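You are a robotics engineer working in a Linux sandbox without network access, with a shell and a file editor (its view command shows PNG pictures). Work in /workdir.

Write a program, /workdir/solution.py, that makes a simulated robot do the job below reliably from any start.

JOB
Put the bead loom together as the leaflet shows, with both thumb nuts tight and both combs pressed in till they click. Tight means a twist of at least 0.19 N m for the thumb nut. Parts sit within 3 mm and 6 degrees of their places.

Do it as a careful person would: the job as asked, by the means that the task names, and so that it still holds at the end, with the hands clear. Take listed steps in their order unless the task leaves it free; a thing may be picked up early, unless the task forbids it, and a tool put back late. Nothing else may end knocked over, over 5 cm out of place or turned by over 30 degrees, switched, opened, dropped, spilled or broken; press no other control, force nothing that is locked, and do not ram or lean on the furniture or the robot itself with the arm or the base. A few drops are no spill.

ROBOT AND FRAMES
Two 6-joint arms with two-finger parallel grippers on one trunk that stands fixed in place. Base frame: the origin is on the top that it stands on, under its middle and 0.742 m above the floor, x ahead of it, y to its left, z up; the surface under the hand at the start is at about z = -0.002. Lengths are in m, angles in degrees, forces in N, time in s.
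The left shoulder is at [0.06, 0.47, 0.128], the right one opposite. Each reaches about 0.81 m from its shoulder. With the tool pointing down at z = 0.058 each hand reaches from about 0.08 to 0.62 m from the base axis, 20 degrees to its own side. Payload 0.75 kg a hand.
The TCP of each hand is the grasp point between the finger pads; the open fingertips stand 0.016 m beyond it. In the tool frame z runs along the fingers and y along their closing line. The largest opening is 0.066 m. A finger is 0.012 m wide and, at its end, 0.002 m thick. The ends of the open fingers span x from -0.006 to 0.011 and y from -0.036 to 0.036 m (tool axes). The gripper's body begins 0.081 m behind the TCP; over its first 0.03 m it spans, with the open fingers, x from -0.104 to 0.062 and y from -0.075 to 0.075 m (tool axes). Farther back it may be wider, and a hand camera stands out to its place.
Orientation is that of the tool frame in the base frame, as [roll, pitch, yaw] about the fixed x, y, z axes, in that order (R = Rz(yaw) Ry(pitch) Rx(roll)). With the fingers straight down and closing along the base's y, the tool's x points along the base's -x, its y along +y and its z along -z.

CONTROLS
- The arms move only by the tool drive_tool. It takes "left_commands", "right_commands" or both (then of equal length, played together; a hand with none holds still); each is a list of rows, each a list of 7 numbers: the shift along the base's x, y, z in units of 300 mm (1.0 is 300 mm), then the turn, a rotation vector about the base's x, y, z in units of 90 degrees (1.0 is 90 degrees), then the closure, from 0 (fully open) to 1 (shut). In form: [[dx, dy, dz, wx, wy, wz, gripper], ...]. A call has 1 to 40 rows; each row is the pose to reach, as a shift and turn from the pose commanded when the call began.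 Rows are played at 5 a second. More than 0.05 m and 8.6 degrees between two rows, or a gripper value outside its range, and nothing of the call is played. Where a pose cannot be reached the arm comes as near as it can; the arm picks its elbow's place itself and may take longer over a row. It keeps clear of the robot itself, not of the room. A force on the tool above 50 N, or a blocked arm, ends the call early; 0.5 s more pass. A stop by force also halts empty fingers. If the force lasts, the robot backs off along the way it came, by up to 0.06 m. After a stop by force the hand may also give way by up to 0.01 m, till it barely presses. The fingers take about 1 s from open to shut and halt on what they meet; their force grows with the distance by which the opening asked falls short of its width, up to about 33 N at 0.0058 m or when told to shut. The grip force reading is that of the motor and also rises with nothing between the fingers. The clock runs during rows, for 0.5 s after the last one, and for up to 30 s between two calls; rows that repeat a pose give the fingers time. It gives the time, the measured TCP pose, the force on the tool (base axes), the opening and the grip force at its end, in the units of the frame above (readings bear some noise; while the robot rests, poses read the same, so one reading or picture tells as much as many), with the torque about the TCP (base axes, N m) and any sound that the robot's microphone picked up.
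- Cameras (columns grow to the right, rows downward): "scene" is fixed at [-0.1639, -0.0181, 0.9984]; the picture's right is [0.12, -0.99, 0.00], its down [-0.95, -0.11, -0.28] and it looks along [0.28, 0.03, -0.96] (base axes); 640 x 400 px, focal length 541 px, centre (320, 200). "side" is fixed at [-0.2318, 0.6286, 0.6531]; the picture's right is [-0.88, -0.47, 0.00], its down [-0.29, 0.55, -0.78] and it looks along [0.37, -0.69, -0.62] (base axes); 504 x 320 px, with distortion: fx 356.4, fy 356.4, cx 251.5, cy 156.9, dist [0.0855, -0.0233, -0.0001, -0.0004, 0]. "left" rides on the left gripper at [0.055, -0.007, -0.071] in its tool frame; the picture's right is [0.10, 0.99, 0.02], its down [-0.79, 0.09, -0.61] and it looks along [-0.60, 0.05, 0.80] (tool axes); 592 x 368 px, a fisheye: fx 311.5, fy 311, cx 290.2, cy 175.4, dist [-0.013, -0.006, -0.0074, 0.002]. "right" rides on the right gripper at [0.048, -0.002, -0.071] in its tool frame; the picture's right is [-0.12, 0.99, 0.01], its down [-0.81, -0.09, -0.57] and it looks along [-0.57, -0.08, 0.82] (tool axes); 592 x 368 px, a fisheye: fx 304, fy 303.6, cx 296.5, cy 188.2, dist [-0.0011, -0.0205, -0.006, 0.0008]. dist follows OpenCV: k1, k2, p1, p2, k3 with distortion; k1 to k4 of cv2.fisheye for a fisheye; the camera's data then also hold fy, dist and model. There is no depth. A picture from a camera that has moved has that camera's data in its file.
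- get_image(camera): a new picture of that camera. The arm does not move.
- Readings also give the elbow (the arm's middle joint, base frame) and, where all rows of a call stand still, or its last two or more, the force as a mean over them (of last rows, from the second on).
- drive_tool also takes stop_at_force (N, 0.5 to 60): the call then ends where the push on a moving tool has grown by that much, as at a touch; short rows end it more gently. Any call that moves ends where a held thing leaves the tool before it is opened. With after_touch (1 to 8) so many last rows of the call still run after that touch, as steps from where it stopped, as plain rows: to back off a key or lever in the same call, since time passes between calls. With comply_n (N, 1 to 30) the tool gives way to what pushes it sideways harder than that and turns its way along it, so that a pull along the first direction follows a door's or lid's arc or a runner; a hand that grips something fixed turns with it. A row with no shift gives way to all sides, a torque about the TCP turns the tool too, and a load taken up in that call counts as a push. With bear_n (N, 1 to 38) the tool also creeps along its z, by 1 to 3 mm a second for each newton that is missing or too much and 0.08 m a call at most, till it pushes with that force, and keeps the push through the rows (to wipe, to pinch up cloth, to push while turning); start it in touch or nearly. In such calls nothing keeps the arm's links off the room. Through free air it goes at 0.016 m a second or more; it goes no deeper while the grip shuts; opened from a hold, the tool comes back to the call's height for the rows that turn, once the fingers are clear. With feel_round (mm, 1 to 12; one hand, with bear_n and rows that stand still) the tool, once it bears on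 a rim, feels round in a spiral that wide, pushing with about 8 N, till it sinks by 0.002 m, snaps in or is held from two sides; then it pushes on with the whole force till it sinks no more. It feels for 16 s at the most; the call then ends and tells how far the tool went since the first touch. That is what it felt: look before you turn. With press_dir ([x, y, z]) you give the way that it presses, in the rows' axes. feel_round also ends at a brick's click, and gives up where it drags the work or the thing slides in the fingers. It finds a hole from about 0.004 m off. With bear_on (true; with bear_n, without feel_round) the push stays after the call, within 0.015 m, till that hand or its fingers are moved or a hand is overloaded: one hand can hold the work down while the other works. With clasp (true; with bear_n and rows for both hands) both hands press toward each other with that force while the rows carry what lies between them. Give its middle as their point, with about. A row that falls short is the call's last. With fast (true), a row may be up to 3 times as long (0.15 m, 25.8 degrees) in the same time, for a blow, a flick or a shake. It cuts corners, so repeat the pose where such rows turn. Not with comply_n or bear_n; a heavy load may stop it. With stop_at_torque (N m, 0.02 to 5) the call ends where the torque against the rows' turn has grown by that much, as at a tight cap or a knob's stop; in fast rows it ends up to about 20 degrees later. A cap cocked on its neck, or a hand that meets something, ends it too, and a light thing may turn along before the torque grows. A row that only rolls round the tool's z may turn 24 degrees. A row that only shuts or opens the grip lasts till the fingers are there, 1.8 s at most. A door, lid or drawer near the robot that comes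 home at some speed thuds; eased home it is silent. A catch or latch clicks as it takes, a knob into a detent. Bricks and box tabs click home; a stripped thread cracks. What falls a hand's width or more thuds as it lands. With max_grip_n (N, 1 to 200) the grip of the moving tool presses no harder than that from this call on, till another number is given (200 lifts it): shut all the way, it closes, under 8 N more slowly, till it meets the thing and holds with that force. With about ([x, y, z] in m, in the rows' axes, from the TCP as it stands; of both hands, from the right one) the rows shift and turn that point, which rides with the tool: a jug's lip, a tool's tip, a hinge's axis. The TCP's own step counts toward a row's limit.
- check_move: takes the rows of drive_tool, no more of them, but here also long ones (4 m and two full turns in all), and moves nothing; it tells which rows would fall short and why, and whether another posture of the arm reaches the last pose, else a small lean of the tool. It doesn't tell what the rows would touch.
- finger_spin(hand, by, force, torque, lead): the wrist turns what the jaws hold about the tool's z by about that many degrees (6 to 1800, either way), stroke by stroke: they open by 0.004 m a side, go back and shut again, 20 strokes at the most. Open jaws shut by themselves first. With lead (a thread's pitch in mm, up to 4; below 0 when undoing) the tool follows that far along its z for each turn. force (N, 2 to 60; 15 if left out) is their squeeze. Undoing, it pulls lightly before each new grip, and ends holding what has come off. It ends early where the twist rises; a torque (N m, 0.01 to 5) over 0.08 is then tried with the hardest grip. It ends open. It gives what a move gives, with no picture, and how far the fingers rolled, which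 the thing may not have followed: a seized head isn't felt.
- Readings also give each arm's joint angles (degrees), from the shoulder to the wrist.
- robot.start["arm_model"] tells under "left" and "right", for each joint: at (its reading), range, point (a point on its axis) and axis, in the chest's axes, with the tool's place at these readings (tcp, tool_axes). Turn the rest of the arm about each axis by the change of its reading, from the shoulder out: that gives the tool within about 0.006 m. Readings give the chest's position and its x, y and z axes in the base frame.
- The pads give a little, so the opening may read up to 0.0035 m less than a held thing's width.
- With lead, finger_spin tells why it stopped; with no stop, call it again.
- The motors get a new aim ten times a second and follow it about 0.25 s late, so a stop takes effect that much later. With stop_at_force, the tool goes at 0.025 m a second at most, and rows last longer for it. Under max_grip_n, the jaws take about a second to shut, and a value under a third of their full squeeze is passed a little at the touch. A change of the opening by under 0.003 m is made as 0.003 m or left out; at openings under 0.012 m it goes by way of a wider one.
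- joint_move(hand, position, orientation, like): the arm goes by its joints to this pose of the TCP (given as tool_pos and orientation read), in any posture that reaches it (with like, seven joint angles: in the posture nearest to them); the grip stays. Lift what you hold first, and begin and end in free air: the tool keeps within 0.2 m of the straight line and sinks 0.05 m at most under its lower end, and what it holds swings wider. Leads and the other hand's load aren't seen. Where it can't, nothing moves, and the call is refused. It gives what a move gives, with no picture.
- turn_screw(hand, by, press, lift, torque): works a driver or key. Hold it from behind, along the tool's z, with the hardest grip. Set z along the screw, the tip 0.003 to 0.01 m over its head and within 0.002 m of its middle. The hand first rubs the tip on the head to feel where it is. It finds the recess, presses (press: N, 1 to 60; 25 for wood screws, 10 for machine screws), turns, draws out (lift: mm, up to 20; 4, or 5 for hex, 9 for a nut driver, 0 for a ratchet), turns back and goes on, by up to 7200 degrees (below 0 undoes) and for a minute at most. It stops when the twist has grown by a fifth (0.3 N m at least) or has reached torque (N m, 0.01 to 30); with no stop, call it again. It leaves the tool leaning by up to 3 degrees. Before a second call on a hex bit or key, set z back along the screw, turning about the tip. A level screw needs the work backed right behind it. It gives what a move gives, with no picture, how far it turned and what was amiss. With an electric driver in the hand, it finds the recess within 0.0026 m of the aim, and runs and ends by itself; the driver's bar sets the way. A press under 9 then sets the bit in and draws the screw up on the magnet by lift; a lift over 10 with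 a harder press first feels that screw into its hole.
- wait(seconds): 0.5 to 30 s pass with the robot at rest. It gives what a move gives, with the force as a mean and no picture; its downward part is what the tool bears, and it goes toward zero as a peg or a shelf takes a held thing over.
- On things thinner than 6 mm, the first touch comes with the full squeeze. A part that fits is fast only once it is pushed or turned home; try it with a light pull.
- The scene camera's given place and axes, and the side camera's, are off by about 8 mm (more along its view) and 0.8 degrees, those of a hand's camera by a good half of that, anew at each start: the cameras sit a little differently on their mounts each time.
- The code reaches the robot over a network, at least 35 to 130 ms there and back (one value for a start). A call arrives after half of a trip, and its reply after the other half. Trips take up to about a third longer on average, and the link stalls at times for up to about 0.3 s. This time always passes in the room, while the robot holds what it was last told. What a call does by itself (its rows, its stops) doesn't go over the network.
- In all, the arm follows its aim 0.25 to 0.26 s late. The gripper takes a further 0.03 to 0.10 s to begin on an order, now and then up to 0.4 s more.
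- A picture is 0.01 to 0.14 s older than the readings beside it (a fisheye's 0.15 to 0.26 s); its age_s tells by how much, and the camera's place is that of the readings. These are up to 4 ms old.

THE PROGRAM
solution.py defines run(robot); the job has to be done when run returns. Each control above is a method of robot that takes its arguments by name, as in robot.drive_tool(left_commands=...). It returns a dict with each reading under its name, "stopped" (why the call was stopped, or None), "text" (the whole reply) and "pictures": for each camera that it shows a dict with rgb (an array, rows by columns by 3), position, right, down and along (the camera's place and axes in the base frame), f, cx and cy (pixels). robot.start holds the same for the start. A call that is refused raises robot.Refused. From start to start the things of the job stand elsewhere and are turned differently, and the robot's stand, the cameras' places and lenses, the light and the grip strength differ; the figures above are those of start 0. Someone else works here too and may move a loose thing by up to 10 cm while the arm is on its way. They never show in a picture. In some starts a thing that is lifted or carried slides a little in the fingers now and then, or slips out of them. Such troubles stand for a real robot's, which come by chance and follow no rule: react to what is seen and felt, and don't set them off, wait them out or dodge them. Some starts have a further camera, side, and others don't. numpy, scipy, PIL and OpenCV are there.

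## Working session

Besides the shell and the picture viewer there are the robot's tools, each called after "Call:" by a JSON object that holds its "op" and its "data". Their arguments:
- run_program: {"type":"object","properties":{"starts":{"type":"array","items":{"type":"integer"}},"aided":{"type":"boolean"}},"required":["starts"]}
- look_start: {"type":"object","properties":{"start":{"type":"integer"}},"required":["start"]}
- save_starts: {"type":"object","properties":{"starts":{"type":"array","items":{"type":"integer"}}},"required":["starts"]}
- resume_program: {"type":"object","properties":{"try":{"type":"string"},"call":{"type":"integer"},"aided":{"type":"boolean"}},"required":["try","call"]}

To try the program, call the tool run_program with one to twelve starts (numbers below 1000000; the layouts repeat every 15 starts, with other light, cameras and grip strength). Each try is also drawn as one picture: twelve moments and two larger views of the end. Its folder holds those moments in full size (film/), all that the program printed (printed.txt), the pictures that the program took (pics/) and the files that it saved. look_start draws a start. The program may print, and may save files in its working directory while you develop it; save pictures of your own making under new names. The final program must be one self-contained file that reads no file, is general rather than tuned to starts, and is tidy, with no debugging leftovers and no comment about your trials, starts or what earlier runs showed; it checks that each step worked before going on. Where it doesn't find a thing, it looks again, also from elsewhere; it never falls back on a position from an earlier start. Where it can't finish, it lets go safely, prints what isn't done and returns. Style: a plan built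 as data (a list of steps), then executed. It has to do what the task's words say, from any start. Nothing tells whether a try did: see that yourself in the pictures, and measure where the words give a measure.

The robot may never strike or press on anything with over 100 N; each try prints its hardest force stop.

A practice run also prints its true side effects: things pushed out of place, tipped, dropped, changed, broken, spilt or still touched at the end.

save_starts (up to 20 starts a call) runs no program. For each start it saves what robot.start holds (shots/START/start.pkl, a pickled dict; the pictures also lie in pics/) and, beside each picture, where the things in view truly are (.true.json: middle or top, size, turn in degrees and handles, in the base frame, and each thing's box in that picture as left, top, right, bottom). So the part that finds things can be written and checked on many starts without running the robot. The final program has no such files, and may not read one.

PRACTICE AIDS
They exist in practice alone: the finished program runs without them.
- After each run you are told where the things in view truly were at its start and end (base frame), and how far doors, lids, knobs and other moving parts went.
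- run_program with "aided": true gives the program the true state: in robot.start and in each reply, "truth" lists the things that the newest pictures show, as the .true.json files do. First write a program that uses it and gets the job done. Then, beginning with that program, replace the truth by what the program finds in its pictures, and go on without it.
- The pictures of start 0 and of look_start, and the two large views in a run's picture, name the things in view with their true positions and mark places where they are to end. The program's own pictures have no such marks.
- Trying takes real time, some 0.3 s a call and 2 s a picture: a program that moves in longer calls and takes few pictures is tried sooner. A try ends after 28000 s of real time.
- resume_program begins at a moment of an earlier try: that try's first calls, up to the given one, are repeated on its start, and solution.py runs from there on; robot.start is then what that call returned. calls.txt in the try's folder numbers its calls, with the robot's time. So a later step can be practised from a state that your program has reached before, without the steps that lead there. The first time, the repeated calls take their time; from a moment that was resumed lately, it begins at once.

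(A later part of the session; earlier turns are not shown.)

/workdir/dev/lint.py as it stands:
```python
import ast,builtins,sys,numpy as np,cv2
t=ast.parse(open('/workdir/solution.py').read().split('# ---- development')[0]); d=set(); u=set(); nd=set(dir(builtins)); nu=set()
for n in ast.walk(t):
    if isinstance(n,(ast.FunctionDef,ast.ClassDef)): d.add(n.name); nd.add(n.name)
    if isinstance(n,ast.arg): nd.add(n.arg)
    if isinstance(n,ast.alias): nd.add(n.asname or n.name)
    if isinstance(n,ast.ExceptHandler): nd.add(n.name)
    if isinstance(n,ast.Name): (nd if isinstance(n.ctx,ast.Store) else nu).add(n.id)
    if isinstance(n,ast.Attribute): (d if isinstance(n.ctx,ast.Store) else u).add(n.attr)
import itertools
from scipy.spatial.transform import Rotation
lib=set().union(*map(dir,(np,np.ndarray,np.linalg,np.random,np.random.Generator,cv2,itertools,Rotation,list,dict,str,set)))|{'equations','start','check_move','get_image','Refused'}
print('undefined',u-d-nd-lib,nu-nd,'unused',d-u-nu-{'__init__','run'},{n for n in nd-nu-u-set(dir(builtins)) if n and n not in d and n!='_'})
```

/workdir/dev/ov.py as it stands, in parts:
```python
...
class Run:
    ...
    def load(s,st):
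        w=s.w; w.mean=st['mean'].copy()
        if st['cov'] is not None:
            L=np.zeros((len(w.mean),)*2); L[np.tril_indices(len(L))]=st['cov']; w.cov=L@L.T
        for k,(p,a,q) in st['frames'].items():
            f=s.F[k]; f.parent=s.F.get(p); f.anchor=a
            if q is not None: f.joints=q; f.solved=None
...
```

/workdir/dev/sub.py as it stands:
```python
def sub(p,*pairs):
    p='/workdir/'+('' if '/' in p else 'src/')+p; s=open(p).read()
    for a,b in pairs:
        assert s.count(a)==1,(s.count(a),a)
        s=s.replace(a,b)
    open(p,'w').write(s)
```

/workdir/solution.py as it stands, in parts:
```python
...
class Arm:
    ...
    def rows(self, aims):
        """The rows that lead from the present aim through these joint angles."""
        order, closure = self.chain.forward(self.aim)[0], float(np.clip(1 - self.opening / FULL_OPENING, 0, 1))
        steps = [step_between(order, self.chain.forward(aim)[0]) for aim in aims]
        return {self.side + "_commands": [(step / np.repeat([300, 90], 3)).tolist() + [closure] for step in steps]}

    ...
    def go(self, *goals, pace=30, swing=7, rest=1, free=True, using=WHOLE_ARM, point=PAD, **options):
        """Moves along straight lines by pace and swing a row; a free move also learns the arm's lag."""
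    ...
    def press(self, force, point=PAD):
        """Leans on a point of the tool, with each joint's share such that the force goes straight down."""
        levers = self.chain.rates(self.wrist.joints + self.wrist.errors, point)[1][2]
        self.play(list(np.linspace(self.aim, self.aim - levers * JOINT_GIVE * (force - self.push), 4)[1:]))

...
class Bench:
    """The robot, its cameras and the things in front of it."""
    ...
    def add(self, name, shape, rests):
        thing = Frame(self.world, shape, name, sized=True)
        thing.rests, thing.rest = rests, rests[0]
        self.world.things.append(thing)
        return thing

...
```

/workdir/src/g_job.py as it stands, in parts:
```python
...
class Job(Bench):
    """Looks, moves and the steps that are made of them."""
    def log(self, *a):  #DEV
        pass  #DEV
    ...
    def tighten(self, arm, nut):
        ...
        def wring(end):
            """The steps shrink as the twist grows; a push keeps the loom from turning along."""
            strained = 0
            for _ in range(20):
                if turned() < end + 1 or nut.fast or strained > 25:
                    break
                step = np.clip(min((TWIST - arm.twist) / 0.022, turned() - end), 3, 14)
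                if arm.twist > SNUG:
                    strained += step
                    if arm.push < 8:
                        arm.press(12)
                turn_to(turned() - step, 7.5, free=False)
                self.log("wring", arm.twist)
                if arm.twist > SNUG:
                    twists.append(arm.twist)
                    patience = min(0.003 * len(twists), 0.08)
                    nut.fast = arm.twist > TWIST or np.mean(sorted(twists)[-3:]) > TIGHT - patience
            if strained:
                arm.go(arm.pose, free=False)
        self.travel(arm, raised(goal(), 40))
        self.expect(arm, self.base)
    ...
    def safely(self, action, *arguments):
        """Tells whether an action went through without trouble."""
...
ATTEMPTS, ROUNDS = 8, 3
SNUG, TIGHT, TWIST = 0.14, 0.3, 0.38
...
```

```bash
cd /workdir/dev && python3 - <<'E'
from sub import sub
sub('g_job.py',
("""                if arm.twist > SNUG:
                    strained += step
                    if arm.push < 8:
                        arm.press(12)
""","""                strained += step * (arm.twist > SNUG)
                if arm.push < 8:
                    arm.press(12)
"""),("""            if strained:
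                arm.go(arm.pose, free=False)
""","""            arm.go(arm.pose, free=False)
"""))
E
cat > inject.py <<'E'


# ---- development: dropped parts
_rng=np.random.default_rng(); _D={'left':None,'done':set()}; _P={'end':.25,'nut':.5,'comb':.5,'roller':.5,'spool':.8}
PLAN=[s for s in PLAN if s.action=='fit']; ATTEMPTS=5; ROUNDS=1
_call=Bench.call
def _call2(b,control,**k):
    side='left' if 'left_commands' in k else 'right'; arm=b.arms[side]; rows=k[side+'_commands']
    if arm.load and arm.load.name not in _D['done']:
        _D['done'].add(arm.load.name); _D['left']=int(_rng.integers(4,28)) if _rng.random()<_P[arm.load.name.split()[1]] else None
    if arm.load and _D['left'] is not None and 'bear_n' not in k:
        if _D['left']<len(rows):
            n=_D['left']+1; _D['left']=None; last=rows[n-1]
            k[side+'_commands']=rows[:n]+[last[:6]+[1-(arm.width+7)/66]]*4+[last]*5
            b.log('INJECT',arm.load.name); r=_call(b,control,**k); r['stopped']='the thing left the tool'; r['text']+=' left the tool'; return r
        _D['left']-=len(rows)
    return _call(b,control,**k)
Bench.call=_call2
_att=Job.attempt
def _att2(j,step):
    if step.part not in('end','spool') and not j.parts[step.side,'end'].seated: return True
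    if not _att(j,step): j.log('TROUBLE GAVE UP'); j.safely(j.let_go,j.arms[step.side])
    return True
Job.attempt=_att2
_print=print
def print(*a):
    if a[0]!='Trouble:': _print(*a)
E
cd .. && cat > build.sh <<'E'
#!/bin/bash
cd /workdir
if [ "$1" = final ]; then cat src/*.py | grep -v -e '#DEV' -e '\.log("' > solution.py
elif [ "$1" = drop ]; then cat src/*.py dev/hook.py dev/inject.py > solution.py
else cat src/*.py dev/hook.py > solution.py; fi
python3 -c "import solution"
python3 dev/lint.py
E
./build.sh drop
```

```text
undefined {'findall'} set() unused {'tighten', '__str__', 'report', 'click'} set()
```

Call:
{"op": "run_program", "data": {"starts": [20,21,22,23,25,26], "aided": true}}

```text
start 20: the program ran to its end; ended at 1406 s after 548 calls; force stops 0; side effects: lm comb was dropped, not set down; picture: runs/014_start20/film.png
truly, at the start (base frame, m): loom base middle [0.123, -0.005, 0.025], turned -96.0 degrees; loom end middle [0.193, 0.221, 0.042], turned -11.0 degrees; roller middle [0.167, 0.307, 0.021], turned -101.0 degrees; loom end middle [0.18, -0.258, 0.042], turned -8.0 degrees; roller middle [0.127, -0.33, 0.021], turned -98.0 degrees; thread spool middle [0.214, -0.342, 0.032], turned -98.0 degrees; warp comb middle [0.07, 0.245, 0.023], turned -11.0 degrees; thumb nut middle [0.081, 0.324, 0.023], turned 79.0 degrees; warp comb middle [0.057, -0.24, 0.023], turned -8.0 degrees; thumb nut middle [0.041, -0.318, 0.023], turned 82.0 degrees; loom leaflet middle [0.409, -0.038, 0.131], turned -93.0 degrees; brooch back middle [0.398, 0.308, 0.033], turned -93.0 degrees; steel bench block middle [0.398, 0.308, 0.012], turned -93.0 degrees; left loom parts board middle [0.158, 0.264, 0.009], turned -101.0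 degrees; right loom parts board middle [0.133, -0.287, 0.009], turned -98.0 degrees; wire jig plate middle [0.379, -0.392, 0.007], turned -93.0 degrees
truly, at the end (base frame, m): loom base middle [0.124, -0.007, 0.025], turned -96.0 degrees; loom end middle [0.134, 0.085, 0.05], turned 84.0 degrees; roller middle [0.139, 0.13, 0.056], turned -96.0 degrees; loom end middle [0.114, -0.1, 0.05], turned -97.0 degrees; roller middle [0.11, -0.145, 0.056], turned -97.0 degrees; thread spool middle [0.124, -0.007, 0.04], turned 176.0 degrees; warp comb middle [0.099, 0.209, 0.014], turned -98.0 degrees; thumb nut middle [0.13, 0.044, 0.041], turned 55.0 degrees; warp comb middle [0.045, -0.221, 0.018], turned 172.0 degrees; thumb nut middle [0.086, -0.244, 0.018], turned 82.0 degrees; left loom parts board middle [0.158, 0.265, 0.009], turned -101.0 degrees; right loom parts board middle [0.133, -0.288, 0.009], turned -98.0 degrees; brooch back middle [0.398, 0.308, 0.033], turned -93.0 degrees; steel bench block middle [0.398, 0.308, 0.012], turned -93.0 degrees; wire jig plate middle [0.379, -0.392, 0.007], turned -93.0 degrees; loom leaflet middle [0.424, -0.035, 0.131], turned -92.0 degrees
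Not done: fit the right nut, fit the right comb, fit the left comb
real 2230

start 21: the program ran to its end; ended at 829 s after 394 calls; force stops 1, the hardest at 59 N; side effects: none; picture: runs/014_start21/film.png
truly, at the start (base frame, m): loom base middle [0.118, 0.021, 0.025], turned -86.0 degrees; loom end middle [0.203, 0.245, 0.043], turned 0.0 degrees; roller middle [0.16, 0.327, 0.021], turned -90.0 degrees; loom end middle [0.217, -0.225, 0.043], turned 0.0 degrees; roller middle [0.173, -0.307, 0.021], turned -90.0 degrees; thread spool middle [0.263, -0.307, 0.032], turned -90.0 degrees; warp comb middle [0.075, 0.245, 0.022], turned 0.0 degrees; thumb nut middle [0.07, 0.327, 0.022], turned 90.0 degrees; warp comb middle [0.089, -0.224, 0.022], turned 0.0 degrees; thumb nut middle [0.083, -0.306, 0.022], turned 90.0 degrees; brooch back middle [0.388, 0.351, 0.031], turned -90.0 degrees; loom leaflet middle [0.417, 0.011, 0.131], turned -90.0 degrees; steel bench block middle [0.388, 0.351, 0.011], turned -90.0 degrees; left loom parts board middle [0.16, 0.282, 0.009], turned -90.0 degrees; right loom parts board middle [0.174, -0.262, 0.009], turned -90.0 degrees; wire jig plate middle [0.408, -0.349, 0.005], turned -90.0 degrees
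truly, at the end (base frame, m): loom base middle [0.119, 0.021, 0.025], turned -86.0 degrees; loom end middle [0.113, 0.116, 0.051], turned 94.0 degrees; roller middle [0.11, 0.163, 0.057], turned -86.0 degrees; loom end middle [0.125, -0.075, 0.051], turned -86.0 degrees; roller middle [0.129, -0.122, 0.057], turned -86.0 degrees; thread spool middle [0.119, 0.021, 0.04], turned -17.0 degrees; warp comb middle [0.112, 0.123, 0.087], turned 94.0 degrees; thumb nut middle [0.115, 0.073, 0.042], turned 80.0 degrees; warp comb middle [0.125, -0.082, 0.088], turned -86.0 degrees; thumb nut middle [0.123, -0.032, 0.042], turned 113.0 degrees; right loom parts board middle [0.173, -0.262, 0.009], turned -90.0 degrees; left loom parts board middle [0.16, 0.282, 0.009], turned -90.0 degrees; brooch back middle [0.388, 0.351, 0.031], turned -90.0 degrees; steel bench block middle [0.388, 0.351, 0.011], turned -90.0 degrees; wire jig plate middle [0.408, -0.349, 0.005], turned -90.0 degrees; loom leaflet middle [0.488, 0.041, 0.131], turned -76.0 degrees
Not done: fit the right comb
real 1247

start 22: the program ran to its end; ended at 2058 s after 625 calls; force stops 0; side effects: lm nut was dropped, not set down; picture: runs/014_start22/film.png
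truly, at the start (base frame, m): loom base middle [0.157, 0.025, 0.022], turned -107.0 degrees; loom end middle [0.171, 0.262, 0.039], turned 8.0 degrees; roller middle [0.12, 0.331, 0.019], turned -82.0 degrees; loom end middle [0.216, -0.216, 0.039], turned 5.0 degrees; roller middle [0.182, -0.296, 0.019], turned -85.0 degrees; thread spool middle [0.266, -0.289, 0.029], turned -85.0 degrees; warp comb middle [0.053, 0.245, 0.02], turned 8.0 degrees; thumb nut middle [0.037, 0.319, 0.02], turned 98.0 degrees; warp comb middle [0.097, -0.227, 0.02], turned 5.0 degrees; thumb nut middle [0.099, -0.303, 0.02], turned 95.0 degrees; loom leaflet middle [0.41, 0.069, 0.13], turned -87.0 degrees; right loom parts board middle [0.179, -0.254, 0.007], turned -85.0 degrees; wire jig plate middle [0.43, -0.327, 0.005], turned -86.0 degrees; brooch back middle [0.366, 0.37, 0.034], turned -86.0 degrees; steel bench block middle [0.366, 0.37, 0.011], turned -86.0 degrees; left loom parts board middle [0.126, 0.29, 0.007], turned -82.0 degrees
truly, at the end (base frame, m): loom base middle [0.152, 0.03, 0.022], turned -109.0 degrees; loom end middle [0.182, 0.115, 0.046], turned 71.0 degrees; roller middle [0.196, 0.156, 0.052], turned -109.0 degrees; loom end middle [0.124, -0.054, 0.046], turned -109.0 degrees; roller middle [0.11, -0.095, 0.052], turned -109.0 degrees; thread spool middle [0.152, 0.03, 0.037], turned -34.0 degrees; warp comb middle [-0.013, 0.239, 0.0], turned -66.0 degrees; thumb nut middle [0.128, 0.183, 0.004], turned 39.0 degrees; warp comb middle [0.122, -0.06, 0.08], turned -109.0 degrees; thumb nut middle [0.137, -0.168, 0.004], turned -48.0 degrees; right loom parts board middle [0.179, -0.254, 0.007], turned -85.0 degrees; left loom parts board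 middle [0.126, 0.293, 0.007], turned -82.0 degrees; brooch back middle [0.366, 0.37, 0.034], turned -86.0 degrees; steel bench block middle [0.366, 0.37, 0.011], turned -86.0 degrees; wire jig plate middle [0.43, -0.327, 0.005], turned -86.0 degrees; loom leaflet middle [0.569, 0.032, 0.13], turned -107.0 degrees
Not done: fit the right nut, fit the left nut, fit the left comb
real 3148

start 23: the program ran to its end; ended at 963 s after 381 calls; force stops 0; side effects: lm nut was dropped, not set down; picture: runs/014_start23/film.png
truly, at the start (base frame, m): loom base middle [0.169, -0.032, 0.014], turned -113.0 degrees; loom end middle [0.186, 0.255, 0.03], turned 1.0 degrees; roller middle [0.146, 0.326, 0.011], turned -89.0 degrees; loom end middle [0.16, -0.243, 0.03], turned -5.0 degrees; roller middle [0.116, -0.312, 0.011], turned -95.0 degrees; thread spool middle [0.196, -0.319, 0.021], turned -95.0 degrees; warp comb middle [0.072, 0.252, 0.012], turned 1.0 degrees; thumb nut middle [0.066, 0.324, 0.012], turned 91.0 degrees; warp comb middle [0.047, -0.234, 0.012], turned -5.0 degrees; thumb nut middle [0.036, -0.306, 0.012], turned 85.0 degrees; loom leaflet middle [0.411, 0.025, 0.123], turned -89.0 degrees; brooch back middle [0.407, 0.316, 0.025], turned -95.0 degrees; steel bench block middle [0.407, 0.316, 0.004], turned -95.0 degrees; left loom parts board middle [0.147, 0.287, 0.0], turned -89.0 degrees; right loom parts board middle [0.119, -0.273, 0.0], turned -95.0 degrees; wire jig plate middle [0.371, -0.383, -0.001], turned -95.0 degrees
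truly, at the end (base frame, m): loom base middle [0.171, -0.041, 0.014], turned -114.0 degrees; loom end middle [0.206, 0.037, 0.038], turned 67.0 degrees; roller middle [0.223, 0.075, 0.043], turned -113.0 degrees; loom end middle [0.136, -0.118, 0.038], turned -114.0 degrees; roller middle [0.119, -0.156, 0.043], turned -114.0 degrees; thread spool middle [0.053, -0.034, 0.003], turned 170.0 degrees; warp comb middle [0.208, 0.043, 0.07], turned 67.0 degrees; thumb nut middle [0.19, 0.002, 0.03], turned 56.0 degrees; warp comb middle [0.133, -0.124, 0.07], turned -114.0 degrees; thumb nut middle [0.035, -0.306, 0.012], turned 89.0 degrees; left loom parts board middle [0.147, 0.289, 0.0], turned -89.0 degrees; right loom parts board middle [0.118, -0.274, 0.0], turned -94.0 degrees; brooch back middle [0.407, 0.316, 0.025], turned -95.0 degrees; steel bench block middle [0.407, 0.316, 0.004], turned -95.0 degrees; wire jig plate middle [0.371, -0.383, -0.001], turned -95.0 degrees; loom leaflet middle [0.411, 0.025, 0.123], turned -89.0 degrees
Not done: fit the right nut, fit the right spool
real 1549

start 25: the program ran to its end; ended at 1561 s after 582 calls; force stops 0; side effects: lm spool on the floor; lm nut was dropped, not set down; picture: runs/014_start25/film.png
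truly, at the start (base frame, m): loom base middle [0.162, 0.03, 0.018], turned -67.0 degrees; loom end middle [0.204, 0.261, 0.033], turned -2.0 degrees; roller middle [0.168, 0.334, 0.015], turned -92.0 degrees; loom end middle [0.179, -0.237, 0.033], turned -3.0 degrees; roller middle [0.137, -0.306, 0.015], turned -93.0 degrees; thread spool middle [0.216, -0.31, 0.024], turned -93.0 degrees; warp comb middle [0.092, 0.265, 0.016], turned -2.0 degrees; thumb nut middle [0.089, 0.336, 0.016], turned 88.0 degrees; warp comb middle [0.067, -0.232, 0.016], turned -3.0 degrees; thumb nut middle [0.059, -0.303, 0.016], turned 87.0 degrees; loom leaflet middle [0.401, 0.009, 0.127], turned -91.0 degrees; brooch back middle [0.407, 0.331, 0.029], turned -93.0 degrees; steel bench block middle [0.407, 0.331, 0.008], turned -93.0 degrees; left loom parts board middle [0.167, 0.295, 0.004], turned -92.0 degrees; right loom parts board middle [0.139, -0.267, 0.004], turned -93.0 degrees; wire jig plate middle [0.395, -0.369, 0.003], turned -93.0 degrees
truly, at the end (base frame, m): loom base middle [0.164, 0.033, 0.018], turned -66.0 degrees; loom end middle [0.13, 0.109, 0.041], turned 113.0 degrees; roller middle [0.114, 0.146, 0.046], turned -67.0 degrees; loom end middle [0.197, -0.044, 0.041], turned -67.0 degrees; roller middle [0.213, -0.082, 0.046], turned -68.0 degrees; thread spool middle [-0.153, -0.041, -0.727], turned 101.0 degrees; warp comb middle [0.128, 0.115, 0.072], turned 113.0 degrees; thumb nut middle [0.13, 0.329, 0.012], turned 155.0 degrees; warp comb middle [0.2, -0.05, 0.072], turned -67.0 degrees; thumb nut middle [0.182, -0.01, 0.033], turned 124.0 degrees; loom leaflet middle [0.451, 0.013, 0.127], turned -82.0 degrees; left loom parts board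 middle [0.167, 0.295, 0.004], turned -92.0 degrees; brooch back middle [0.407, 0.331, 0.029], turned -93.0 degrees; steel bench block middle [0.407, 0.331, 0.008], turned -93.0 degrees; right loom parts board middle [0.139, -0.267, 0.004], turned -93.0 degrees; wire jig plate middle [0.395, -0.369, 0.003], turned -93.0 degrees
Not done: fit the left nut, fit the right spool
real 2407

start 26: the program ran to its end; ended at 2114 s after 629 calls; force stops 0; side effects: lm nut was dropped, not set down; picture: runs/014_start26/film.png
truly, at the start (base frame, m): loom base middle [0.183, -0.001, 0.024], turned -99.0 degrees; loom end middle [0.223, 0.232, 0.043], turned -3.0 degrees; roller middle [0.183, 0.317, 0.021], turned -93.0 degrees; loom end middle [0.186, -0.241, 0.043], turned -4.0 degrees; roller middle [0.136, -0.321, 0.021], turned -94.0 degrees; thread spool middle [0.228, -0.327, 0.032], turned -94.0 degrees; warp comb middle [0.093, 0.238, 0.022], turned -3.0 degrees; thumb nut middle [0.091, 0.322, 0.022], turned 87.0 degrees; warp comb middle [0.056, -0.232, 0.022], turned -4.0 degrees; thumb nut middle [0.044, -0.315, 0.022], turned 86.0 degrees; loom leaflet middle [0.42, -0.034, 0.13], turned -91.0 degrees; brooch back middle [0.412, 0.332, 0.031], turned -92.0 degrees; left loom parts board middle [0.181, 0.272, 0.008], turned -93.0 degrees; steel bench block middle [0.412, 0.332, 0.01], turned -92.0 degrees; right loom parts board middle [0.139, -0.276, 0.008], turned -94.0 degrees; wire jig plate middle [0.407, -0.368, 0.005], turned -92.0 degrees
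truly, at the end (base frame, m): loom base middle [0.183, -0.001, 0.024], turned -99.0 degrees; loom end middle [0.198, 0.096, 0.052], turned 81.0 degrees; roller middle [0.207, 0.153, 0.073], turned -99.0 degrees; loom end middle [0.168, -0.097, 0.052], turned -99.0 degrees; roller middle [0.162, -0.144, 0.058], turned -99.0 degrees; thread spool middle [0.183, 0.0, 0.041], turned -39.0 degrees; warp comb middle [0.116, 0.156, 0.0], turned -111.0 degrees; thumb nut middle [0.191, 0.053, 0.041], turned 25.0 degrees; warp comb middle [0.167, -0.104, 0.088], turned -99.0 degrees; thumb nut middle [0.057, -0.294, 0.022], turned -67.0 degrees; left loom parts board middle [0.181, 0.272, 0.008], turned -93.0 degrees; right loom parts board middle [0.139, -0.276, 0.008], turned -94.0 degrees; brooch back middle [0.412, 0.332, 0.031], turned -92.0 degrees; steel bench block middle [0.412, 0.332, 0.01], turned -92.0 degrees; wire jig plate middle [0.407, -0.368, 0.005], turned -92.0 degrees; loom leaflet middle [0.42, -0.034, 0.13], turned -91.0 degrees
Not done: fit the right nut, fit the left comb, fit the left roller
real 3065
```

```bash
cd /workdir && ls && wc -l src/*.py && python3 dev/st.py 014
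```

```text
build.sh
dev
old
pics
runs
shots
solution.py
src
start0
  141 src/a_geom.py
   94 src/b_shape.py
  170 src/c_models.py
  369 src/d_vision.py
  197 src/e_arm.py
  179 src/f_bench.py
  494 src/g_job.py
 1644 total
20 Ren0 !right end slipped! found>Ren1ff Len1 Rnu0 !right nut slipped! Rnu0 !right nut is nowhere to be seen! Rnu0 !right nut is nowhere to be seen! Rnu0 !right nut is nowhere to be seen! Rnu0 !right nut is nowhere to be seen! !GAVE UP! Lnu0 !left nut slipped! berth>Lnu0 Rco0 !right comb slipped! found>Rco0 !hand has no room for the right comb! Rco0 !hand has no room for the right comb! Rco0 !hand has no room for the right comb! Rco0 !hand has no room for the right comb! !GAVE UP! Lco0 !left comb slipped! found>Lco0 !hand has no room for the left comb! Lco0 !hand has no room for the left comb! Lco0 !hand has no room for the left comb! Lco0 !hand has no room for the left comb! !GAVE UP! Rro1f Lro1 Rsp0~thud !right spool slipped! found>Rsp0 !hand met something! Rsp0 found>Rsp1f | seat 0.54 look 0.5 F 36
21 Ren2ff Len0 !left end slipped! found>Len1 Rnu1 Lnu0 !left nut slipped! berth>Lnu0 Rco0 !right comb slipped! found>Rco0 !right comb is not where it was! found>Rco0 !right comb is not where it was! found>Rco0 !stopped in row 23 (right hand): the force on the tool passed! Rco0 !right comb is not where it was! !GAVE UP! Lco1~snap Rro0 !right roller slipped! berth>Rro0 Lro1 Rsp0 !right spool slipped! Rsp0 !right spool slipped! berth>Rsp1 | seat 0.43 look 0.29 F 22
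22 Ren1f Len0 !left end slipped! found>Len2 Rnu0~thud !right nut slipped! Rnu0 !right nut is nowhere to be seen! Rnu0 !right nut is nowhere to be seen! Rnu0 !right nut is nowhere to be seen! Rnu0 !right nut is nowhere to be seen! !GAVE UP! Lnu0~thud !left nut slipped! Lnu0 !left nut is nowhere to be seen! found>Lnu0 !row 10 steps farther than a row can; nothing moved! Lnu0 !row 12 steps farther than a row can; nothing moved! Lnu0 !row 12 steps farther than a row can; nothing moved! !GAVE UP! !row 12 steps farther than a row can; nothing moved! Rco0 !right comb is not where it was! berth>Rco0 !right comb is not where it was! berth>Rco1f(slid [-4, 0, 0, 0, 0, 0])~snap Lco0 !left comb slipped! found>Lco0 !left comb is not where it was! found>Lco0 !left comb is not where it was! found>Lco0 !left comb is not where it was! found>Lco0 !left comb is not where it was! !GAVE UP! Rro1 Lro1 Rsp0 !right spool slipped! Rsp1 | seat 0.52 look -0.05 F 27
23 Ren1 Len1 Rnu0 !right nut slipped! Rnu0 !right nut is nowhere to be seen! Rnu0 !right nut is nowhere to be seen! Rnu0 !right nut is nowhere to be seen! Rnu0 !right nut is nowhere to be seen! !GAVE UP! Lnu1 Rco1~snap Lco1f~snap Rro0(grips 2) !right roller slipped! berth>Rro0 Lro1f(slid [0, 0, -3, 0, 0, 0]) Rsp0 !right spool slipped! found>Rsp0 !hand has no room for the right spool! Rsp0 !hand has no room for the right spool! Rsp0 !hand has no room for the right spool! Rsp0 !hand has no room for the right spool! !GAVE UP! | seat 0.53 look 0.52 F 19
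25 Ren1 Len0 !left end slipped! found>Len1 Rnu1 Lnu0 !left nut slipped! Lnu0 !left nut is nowhere to be seen! Lnu0 !left nut is nowhere to be seen! found>Lnu0 !left nut is not where it was! found>Lnu0 !left nut is not where it was! !GAVE UP! Rco1~snap Lco1f~snap Rro1f(grips 2) Lro0(grips 2) !left roller slipped! found>Lro1f Rsp0 !right spool slipped! found>Rsp0~thud !right spool is not where it was! found>Rsp0 !right spool is not where it was! Rsp0 !right spool is nowhere to be seen! found>Rsp0 !right spool is not where it was! !GAVE UP! !rows must be a list of 1 to 40 entries! | seat 0.57 look -0.05 F 25
26 Ren0 !right end slipped! found>Ren0 !right end slipped! found>Ren1f Len1ff Rnu0 !right nut slipped! Rnu0 !right nut is nowhere to be seen! Rnu0 !right nut is nowhere to be seen! Rnu0 !right nut is nowhere to be seen! Rnu0 !right nut is nowhere to be seen! !GAVE UP! Lnu0 !left nut slipped! Lnu0 !left nut is nowhere to be seen! found>Lnu1 Rco1~snap Lco0 !left comb slipped! found>Lco0 !fingers missed the left comb! found>Lco0 !left comb is not where it was! found>Lco0 !left comb is not where it was! found>Lco0 !left comb is not where it was! !GAVE UP! Rro0 !right roller slipped! found>Rro1 Lro0 !left roller slipped! Lro0 !left roller is nowhere to be seen! Lro0 !left roller is nowhere to be seen! Lro0 !left roller is nowhere to be seen! Lro0 !left roller is nowhere to be seen! !GAVE UP! Rsp1 | seat 0.52 look 0.0 F 25
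```

```bash
cd /workdir && cat src/g_job.py
```

```text
# ---------------------------------------------------------------- the steps

JOSTLED = np.array([1, 1, 0, 0, 0, 0.7])
SLID = np.array([1.5, 0.25, 1.5, 0.7, 2.5, 0.7])


class Job(Bench):
    """Looks, moves and the steps that are made of them."""

    def log(self, *a):  #DEV
        pass  #DEV
  #DEV
    def refit(self, picture, things, thing, spreads, pivot=(0, 0, 0), enough=0.6, count=3):
        """Fits things, allowing for ever larger moves of one thing; tells whether that one is seen."""
        before, tries = self.world.save(), []
        for spread in spreads:
            self.world.restore(before)
            thing.loosen(spread, pivot)
            merit = self.world.fit(picture, things, enough=enough, count=count)
            family = self.family(thing)
            share = sum(t.share * t.shown for t in family) / (sum(t.shown for t in family) + 3) - 0.05 * spread.any()
            tries.append((merit + share, share, self.world.save()))
            if share > enough:
                break
        _, share, after = max(tries, key=lambda entry: entry[0])
        self.world.restore(after if share > 0.42 else before)
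        self.log("look", thing.name, share, len(tries))
        return share > 0.42

    def look(self, arm, thing=None):
        """Looks with a hand's camera. Tells whether thing is seen, where it was or near there."""
        picture, things = self.picture(arm.side), self.family(self.table)[1:]
        seen = self.refit(picture, things, thing or self.table, np.outer((0, 4, 12) if thing else 0, JOSTLED))
        if arm.load:
            self.refit(picture, [arm.load], arm.load, np.outer((0, 2, 3.5), SLID), arm.load.rest.grip, 0.72, 8)
        return seen

    def expect(self, arm, thing):
        if not self.look(arm, thing):
            self.lose(thing)
            raise Trouble(f"the {thing.name} is not where it was")

    def lose(self, thing):
        thing.put(self.table, self.table.view(thing.pose), np.zeros(6))
        thing.lost, thing.seated = True, False

    def view_of(self, arm, spot, height):
        """Takes a picture of a spot from above, and fits what is known to it."""
        tool = flat(*spot[:2], height, arm.easy_yaw(spot)) @ DOWN @ flat(0.36 * height - 25)
        tool[0, 3] = np.clip(tool[0, 3], 130, 250)
        tool[1, 3] = np.clip(tool[1, 3] * arm.sign, -20, 310) * arm.sign
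        self.travel(arm, tool)
        picture = self.picture(arm.side)
        self.world.fit(picture, self.family(self.table)[1:])
        return picture

    def in_berth(self, arm, part):
        """Looks whether a lost part sits in its seat, or in its place on the board, after all."""
        last = part.local
        for parent, local in ((part.holder, raised(part.seat, part.kind.perch)), (self.boards[arm.side], part.home)):
            if parent.known and length((parent.at(local) - part.pose)[:3, 3]) < 60:
                self.view_of(arm, parent.at(local)[:3, 3], parent.at(local)[2, 3] + 60 + part.shape.radius)
                part.put(parent, local, [0.5, 0.5, 0.5 + 0.6 * part.kind.perch, 0.5, 0.5, 0.5])
                part.lost = False
                if self.look(arm, parent) and part.share > 0.48 and part.shown > 20:
                    self.log("BERTH", part.share, part.shown)
                    part.rest, part.seated = part.rests[0], parent is part.holder
                    return True
                part.put(self.table, last, np.zeros(6))
                part.lost = True
        return False

    def sightings(self, arm, thing):
        """Looks for a lost thing from several places; yields each likely spot."""
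        last, checked = thing.middle, []
        for shift in ((0, 0, 0), (-80, 60, 0), (90, 60, 0), (0, -130, 0), (0, 180, 0), (0, -280, 0)):
            spot = last + np.multiply(shift, [1, arm.sign, 1])
            for merit, middle, _, _ in self.search(self.view_of(arm, spot, 170), thing, spot, 170):
                if merit > 0.2 and all(length(middle - other) > 15 for other in checked):
                    self.log("likely", merit, middle)
                    checked.append(middle)
                    yield middle

    def confirm(self, arm, thing, spot, least):
        """Looks at a spot from near by, and takes the thing to be there if the merit is high enough."""
        results = self.search(self.view_of(arm, spot, spot[2] + 75 + 0.5 * thing.shape.radius), thing, spot, 25)
        self.log("close", [(round(float(r[0]), 2), r[2].angle) for r in results[:5]])
        if results and results[0][0] > least:
            _, _, thing.rest, state = results[0]
            self.world.restore(state)
            thing.lost = False
            self.log("FOUND", thing.middle, yaw_of(thing.pose), tilt_of(thing.pose))
        return results[0][0] if results else 0

    def find(self, arm, thing):
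        if thing is not self.base and self.in_berth(arm, thing):
            return
        doubtful = []
        for spot in self.sightings(arm, thing):
            doubtful.append((self.confirm(arm, thing, spot, 0.39), tuple(spot)))
            if not thing.lost:
                return
        if doubtful:
            self.confirm(arm, thing, np.array(max(doubtful)[1]), 0.27)
        if thing.lost:
            raise Trouble(f"the {thing.name} is nowhere to be seen")

    def travel(self, arm, goal):
        """Goes up, across at a height that clears everything, and down to goal."""
        points, height = hand_points(max(arm.width, arm.opening)), max(arm.pose[2, 3], goal[2, 3])
        if arm.load:
            points = np.vstack([points, apply(arm.load.local, arm.load.points)])
        elif length(goal[:2, 3] - arm.pose[:2, 3]) > 60:
            height = max(height, 130)
        way = [arm.tucked(level(T, height)) for T in arm.way_to(goal)]
        while self.room(np.vstack([apply(level(T, height), points) for T in way])).min() < 16:
            height += 6
        arm.go(*[arm.tucked(level(T, height)) for T in way], arm.tucked(goal))

    def park(self, arm):
        goal = flat(200, 260 * arm.sign, 160, -45 * arm.sign) @ DOWN
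        if length(goal[:3, 3] - arm.pose[:3, 3]) > 60:
            self.travel(arm, goal)

    def withdraw(self, arm):
        """Rises till the fingers have room to open, and opens them if they are empty."""
        goal, points = raised(arm.pose @ flat(z=-15), 20), hand_points(FULL_OPENING)
        while self.room(apply(goal, points)).min() < 14:
            goal = raised(goal, 5)
        arm.go(arm.pose @ flat(z=-15), arm.tucked(goal), pace=10)
        if not arm.load:
            arm.grip(FULL_OPENING)

    def cramped(self, tool, opening, part):
        """How much room a hand lacks in this pose."""
        points = hand_points(opening)
        wanted = np.minimum(0.5 + 0.3 * (FINGERTIP - points[:, 2]), 12)
        return np.maximum(wanted - self.room(apply(tool, points), [part]), 0).max()

    def choose(self, arm, part, options):
        """Of options (cost, tool's pose, result), the result of the cheapest with room and in reach."""
        options = {tuple(option[1].round(2).ravel()): option for option in options}.values()
        options = [(cost + 10 * self.cramped(tool, part.rest.width + 8, part), tool, result)
                   for cost, tool, result in sorted(options, key=lambda option: option[0])[:300]]
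        for cost, tool, result in sorted(options, key=lambda option: option[0]):
            if self.cramped(tool, part.rest.width + 8, part) < 10 and arm.reaches(tool):
                self.log("chose", cost, yaw_of(tool), tilt_of(tool @ DOWN), self.cramped(tool, part.rest.width + 8, part))
                return result
        raise Trouble(f"the hand has no room for the {part.name}")

    def choose_grip(self, arm, part):
        """The best pose of the tool for taking the part as it lies, in the part's frame."""
        rest, easy, options = part.rest, arm.easy_yaw(part.middle), []
        halfway = (rest.angle + rest.righted) / 2
        twins = part.kind.twins if rest.angle % 180 == 0 else [np.eye(4)]
        for twin, turn, lean in itertools.product(twins, (-90, 90), range(-30, 31, 5)):
            grip = twin @ rest.tipped(lean - halfway) @ flat(yaw=turn + 90 * rest.axis) @ DOWN @ pose(-PAD)
            grip = pose(np.multiply(rest.grip, part.scale)) @ grip
            tool = part.pose @ grip
            options.append((1.5 * (abs(lean) + tilt_of(tool @ DOWN) * (rest.angle == 0))
                            + 0.5 * abs(wrap(yaw_of(tool) - easy)), tool, grip))
        grip = self.choose(arm, part, options)
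        return inv(part.pose) @ raised(part.pose @ grip, min(self.cramped(part.pose @ grip, rest.width + 8, part), 3))

    def pick(self, arm, part):
        rest, grip = part.rest, self.choose_grip(arm, part)
        width = rest.width * part.scale

        def goal(back=0):
            return part.pose @ grip @ flat(z=-back)
        arm.opening = FULL_OPENING
        self.travel(arm, goal(50))
        self.expect(arm, part)
        arm.opening = min(width + 16, FULL_OPENING)
        arm.go(goal(22), pace=10)
        self.expect(arm, part)
        arm.go(goal(12), pace=6)
        arm.trim(goal(12), 2)
        arm.opening = width + 9
        for lift in (0, 2, 4):
            arm.lower(raised(goal(), lift), 1.3)
            arm.trim(goal(), 1)
            arm.grip(0, max_grip_n=200)
            if arm.width < width + 2.5:
                break
            arm.grip(arm.width + 4)
        if abs(arm.width - width + 0.5) > 3:
            self.lose(part)
            raise Trouble(f"the fingers missed the {part.name}")
        local = inv(arm.pose) @ part.pose
        local[1, 3] -= apply(local, np.multiply(rest.grip, part.scale))[1]
        if part.parent in self.boards.values():
            part.parent.loosen(JOSTLED)
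        part.put(arm.wrist, local, np.zeros(6))
        arm.load, part.fast = part, False
        arm.go(raised(arm.pose, 15), pace=5, free=False)
        arm.go(raised(arm.pose, 12), pace=10)
        part.loosen(SLID, rest.grip)
        self.look(arm)
        self.log("in hand", step_between(local, part.local))

    def release(self, arm):
        arm.grip(min(arm.width + 10, FULL_OPENING))
        arm.load = None
        self.withdraw(arm)

    def set_down(self, arm, part):
        """Puts a held part on a free patch of the parts board, nearer to upright than it lay."""
        board, rest, options = self.boards[arm.side], part.rest, []
        spin = flat(yaw=(rest.angle == 180) * (90 - np.arctan2(*-part.local[2, 1::-1]) / RAD))
        lying = part.shape.lying(rest.tipped(rest.righted) @ spin)
        for x, y, yaw in itertools.product((0, 40, 75), (-35, -5), range(0, 360, 20)):
            T = board.at(flat(x, y * arm.sign, BOARD_TOP, yaw) @ lying)
            tool = T @ inv(part.local)
            if self.room(apply(raised(T, 12), part.points)).min() > 10 and abs(x) + part.shape.radius < 115:
                options.append((0.3 * abs(wrap(yaw_of(tool) - arm.easy_yaw(T[:3, 3]))), tool, tool))
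        goal = self.choose(arm, part, options)
        self.travel(arm, raised(goal, 25))
        part.loosen(SLID, rest.grip)
        self.look(arm)
        arm.go(raised(arm.pose, 8 - self.room(apply(part.pose, part.points)).min()), pace=4)
        arm.sink(arm.pose, apply(part.pose, part.points)[:, 2].min() - board.at(flat(z=BOARD_TOP))[2, 3])
        self.lose(part)
        self.release(arm)

    def insert(self, arm, part):
        """Lines a held part up over its seat, lowers it in and lets go."""
        kind, rest, entry = part.kind, part.rest, part.kind.entry * part.scale
        easy = flat(yaw=yaw_of(self.base.pose) - 90 - 90 * arm.sign * (kind.twins is ROUND)) @ DOWN
        tools = [(part.holder.at(part.seat @ twin) @ inv(part.local), part.seat @ twin) for twin in kind.twins]
        seat = self.choose(arm, part, [(length(step_between(easy, tool)[3:]), tool, T) for tool, T in tools])

        def goal(height=0):
            return raised(part.holder.at(seat) @ inv(part.local), height)

        def off():
            return step_between(part.holder.at(seat), part.pose)

        def check(slid):
            self.base.loosen(JOSTLED)
            part.loosen(slid * SLID, rest.grip)
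            self.expect(arm, self.base)
        self.travel(arm, goal(entry + 15) @ flat(-25 if kind is KINDS["end"] else -5))
        check(1)
        arm.go(goal(entry + 22), goal(entry + 12), pace=10)
        for _ in range(4):
            key = apply(part.local, (-20 if kind is KINDS["end"] else 0, 0, 0))
            arm.lower(goal(entry + 4), 2)
            arm.trim(goal(entry + 4), 1.5, key)
            check(0.3)
            self.log("hover", off())
            arm.trim(goal(entry + 4), 0.4, key)
            self.log("trimmed", off())
            arm.sink(goal(off()[2]), off()[2] - kind.perch, off()[2] - entry + 7, key)
            self.log("touch", off())
            for _ in range(2):
                if off()[2] > kind.perch + 2.5 and length(off()[:2]) < 5:
                    arm.play([arm.aim] * 5, bear_n=4, feel_round=3, press_dir=[0, 0, -1])
                    self.log("felt", off())
                    arm.sink(arm.pose, off()[2] - kind.perch)
                    self.log("down", off())
            check(0.7)
            self.log("seen", off())
            if off()[2] < kind.perch + 2.5 and length(off()[:2]) < 2.5 and length(off()[3:]) < 6:
                break
            arm.go(raised(arm.pose, entry + 12 - off()[2]), pace=4, free=False)
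        else:
            raise Trouble(f"the {part.name} does not go in")
        part.put(part.holder, raised(seat, kind.perch), [0.4, 0.4, 0.3 + 0.2 * kind.perch, 0.4, 0.4, 0.4])
        part.rest, part.seated = kind.rests[0], True
        self.release(arm)

    def verify(self, arm, *parts):
        """Looks whether parts sit in their seats."""
        self.base.loosen([1.5, 1.5, 0, 0, 0, 2], self.base.view(parts[0].pose)[:3, 3])
        self.expect(arm, self.base)
        for part in parts:
            self.log("seated", part.share, part.shown, step_between(part.seat, part.local)[:3])
            if part.shown > 20 and part.share < 0.36:
                self.lose(part)
                raise Trouble(f"the {part.name} is not in its seat")

    def fit(self, arm, part):
        if not arm.load:
            self.pick(arm, part)
        if part.rest.righted:
            self.set_down(arm, part)
        else:
            self.insert(arm, part)
            self.verify(arm, part)

    def tighten(self, arm, nut):
        """Spins a nut down with a light grip that may slip, and turns its last stretch with a hard one."""
        width = 26 * nut.scale + 8
        points, twists = hand_points(width), [0, 0, 0]
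        points = points[points[:, 2] < -5]

        def height():
            return (nut.local[2, 3] - FOOT_TOP) * nut.scale

        def goal(turn=0):
            lift = np.clip(height() - 2, 0, 6) + 8
            return nut.holder.at(raised(nut.seat, lift)) @ flat(yaw=180 + turn) @ DOWN @ pose(-PAD)

        def turned():
            return step_between(goal(), arm.pose)[5]

        def turn_to(end, swing, **options):
            turns = np.linspace(turned(), end, int(1.1 * abs(end - turned()) / swing) + 2)[1:]
            arm.go(*[goal(turn) for turn in turns], swing=swing, using=WRIST, **options)

        def wring(end):
            """The steps shrink as the twist grows; a push keeps the loom from turning along."""
            strained = 0
            for _ in range(20):
                if turned() < end + 1 or nut.fast or strained > 25:
                    break
                step = np.clip(min((TWIST - arm.twist) / 0.022, turned() - end), 3, 14)
                strained += step * (arm.twist > SNUG)
                if arm.push < 8:
                    arm.press(12)
                turn_to(turned() - step, 7.5, free=False)
                self.log("wring", arm.twist)
                if arm.twist > SNUG:
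                    twists.append(arm.twist)
                    patience = min(0.003 * len(twists), 0.08)
                    nut.fast = arm.twist > TWIST or np.mean(sorted(twists)[-3:]) > TIGHT - patience
            arm.go(arm.pose, free=False)
        self.travel(arm, raised(goal(), 40))
        self.expect(arm, self.base)
        arm.opening = width
        arm.go(raised(goal(), 30), pace=5, rest=3)
        arm.go(raised(goal(), 14), pace=6)
        arm.trim(goal(), 1.5)
        for _ in range(14):
            sweep = max([20] + [a for a in range(20, 61, 4) if all(
                self.room(apply(goal(turn), points), [nut]).min() > 3.5 for turn in (-a, a))])
            loose = 360 * (height() - 1.2)
            self.log("sweep", sweep, height(), step_between(goal(), arm.pose)[:3])
            for _ in range(5):
                if abs(arm.pose[2, 3] - goal()[2, 3]) > 2:
                    arm.lower(goal(turned()), 1.2)
                turn_to(sweep, 22, fast=True)
                self.log("at", step_between(arm.pose, goal(sweep)))
                arm.trim(goal(sweep), 1.3)
                arm.grip(0, max_grip_n=10 if loose > 0 else 200)
                if loose > 0:
                    turn_to(-sweep, 7.5, free=False)
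                    loose = (loose - 2 * sweep) * (arm.twist < SNUG)
                    self.log("spin", arm.twist)
                else:
                    wring(-sweep)
                arm.grip(width)
                if nut.fast:
                    break
            if nut.fast:
                self.withdraw(arm)
            else:
                turn_to(0, 22, fast=True)
            nut.loosen([0, 0, 1.5, 0, 0, 0])
            self.verify(arm, nut)
            if nut.fast:
                break
        nut.fast &= height() < 2.5
        if not nut.fast:
            raise Trouble(f"the {nut.name} does not get tight on its seat")

    def click(self, arm, comb):
        """Presses on a comb's back with the shut fingertips, ever harder, till it snaps in."""
        def goal(height):
            top = comb.holder.at(raised(comb.seat, COMB_TOP)) @ flat(yaw=-90 * arm.sign)
            return raised(top @ DOWN @ pose(-TIP), height)
        self.travel(arm, goal(30))
        self.verify(arm, comb)
        arm.grip(0, max_grip_n=200)
        arm.lower(goal(4), 2)
        arm.trim(goal(4), 0.6, TIP)
        arm.go(goal(-2), pace=2, free=False)
        resting = arm.aim
        for force in range(14, 46, 6):
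            if comb.fast or length(step_between(goal(0), arm.pose)[:3]) > 5:
                break
            arm.press(force, TIP)
            self.log("pressed", force, arm.push, step_between(goal(0), arm.pose)[:3])
        arm.play([resting])
        self.withdraw(arm)
        self.verify(arm, comb)
        if not comb.fast:
            raise Trouble(f"the {comb.name} did not click")

    def approach(self, arm):
        """Brings a hand from its start over its board, and looks at that."""
        board = self.boards[arm.side]
        arm.go(arm.tucked(raised(board.pose, 180) @ flat(20, 0, 0, -45 * arm.sign) @ DOWN))
        self.look(arm, board)

    def inspect(self, arm):
        """Looks whether all parts on this side are still in their seats."""
        self.make_way(arm)
        self.view_of(arm, self.parts[arm.side, "end"].middle, 135)
        self.verify(arm, *[part for (side, _), part in self.parts.items() if side == arm.side and part.seated])

    def make_way(self, arm):
        for other in self.arms.values():
            if other is not arm:
                self.park(other)

    def let_go(self, arm):
        self.recover(arm)
        if arm.load:
            self.set_down(arm, arm.load)

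    def recover(self, arm):
        """After trouble: notes a loss, lets go of anything that is not carried and rises clear."""
        if arm.load and arm.width < 1.5:
            self.lose(arm.load)
            arm.load = None
        if not arm.load and arm.opening == 0:
            arm.grip(min(arm.width + 8, FULL_OPENING))
        self.withdraw(arm)

    def is_done(self, step):
        part = self.parts[step.side, step.part]
        return part.seated and (step.action == "fit" or part.fast)

    def safely(self, action, *arguments):
        """Tells whether an action went through without trouble."""
        try:
            action(*arguments)
        except (Trouble, self.robot.Refused) as trouble:
            self.log("TROUBLE", trouble)
            print("Trouble:", trouble)
            return False
        return True

    def advance(self, step, shaken):
        """One go at a step: after trouble the hand is freed first, and what is lost is looked for."""
        arm, part = self.arms[step.side], self.parts[step.side, step.part]
        self.log("STEP", *step)
        if shaken:
            self.recover(arm)
        self.make_way(arm)
        for thing in (self.base, part):
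            if thing.lost:
                self.find(arm, thing)
        if not self.is_done(step):
            getattr(self, step.action if part.seated else "fit")(arm, part)

    def attempt(self, step):
        """Works at a step till it is done; tells whether that came about."""
        smooth = True
        for _ in range(ATTEMPTS):
            if smooth and self.is_done(step):
                break
            smooth = self.safely(self.advance, step, not smooth)
        return self.is_done(step)


# ---------------------------------------------------------------- the plan

class Step(NamedTuple):
    action: str
    side: str
    part: str

    def __str__(self):
        return f"{self.action} the {self.side} {self.part}"


LEAFLET = (("end", ["fit"]), ("nut", ["fit", "tighten"]), ("comb", ["fit", "click"]), ("roller", ["fit"]))
PLAN = [Step(action, side, part) for part, actions in LEAFLET for side in SIDES for action in actions]
PLAN.append(Step("fit", "right", "spool"))
ATTEMPTS, ROUNDS = 8, 3
SNUG, TIGHT, TWIST = 0.14, 0.3, 0.38


def run(robot):
    job = Job(robot)
    job.survey()
    for arm in job.arms.values():
        job.safely(job.approach, arm)
    for _ in range(ROUNDS):
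        if not all(job.attempt(step) for step in PLAN):
            for arm in job.arms.values():
                job.safely(job.let_go, arm)
            break
        if all([job.safely(job.inspect, arm) for arm in job.arms.values()]):
            break
    for arm in job.arms.values():
        job.safely(job.park, arm)
    undone = [str(step) for step in PLAN if not job.is_done(step)]
    print("Not done: " + ", ".join(undone) if undone else "The loom is together.")
```

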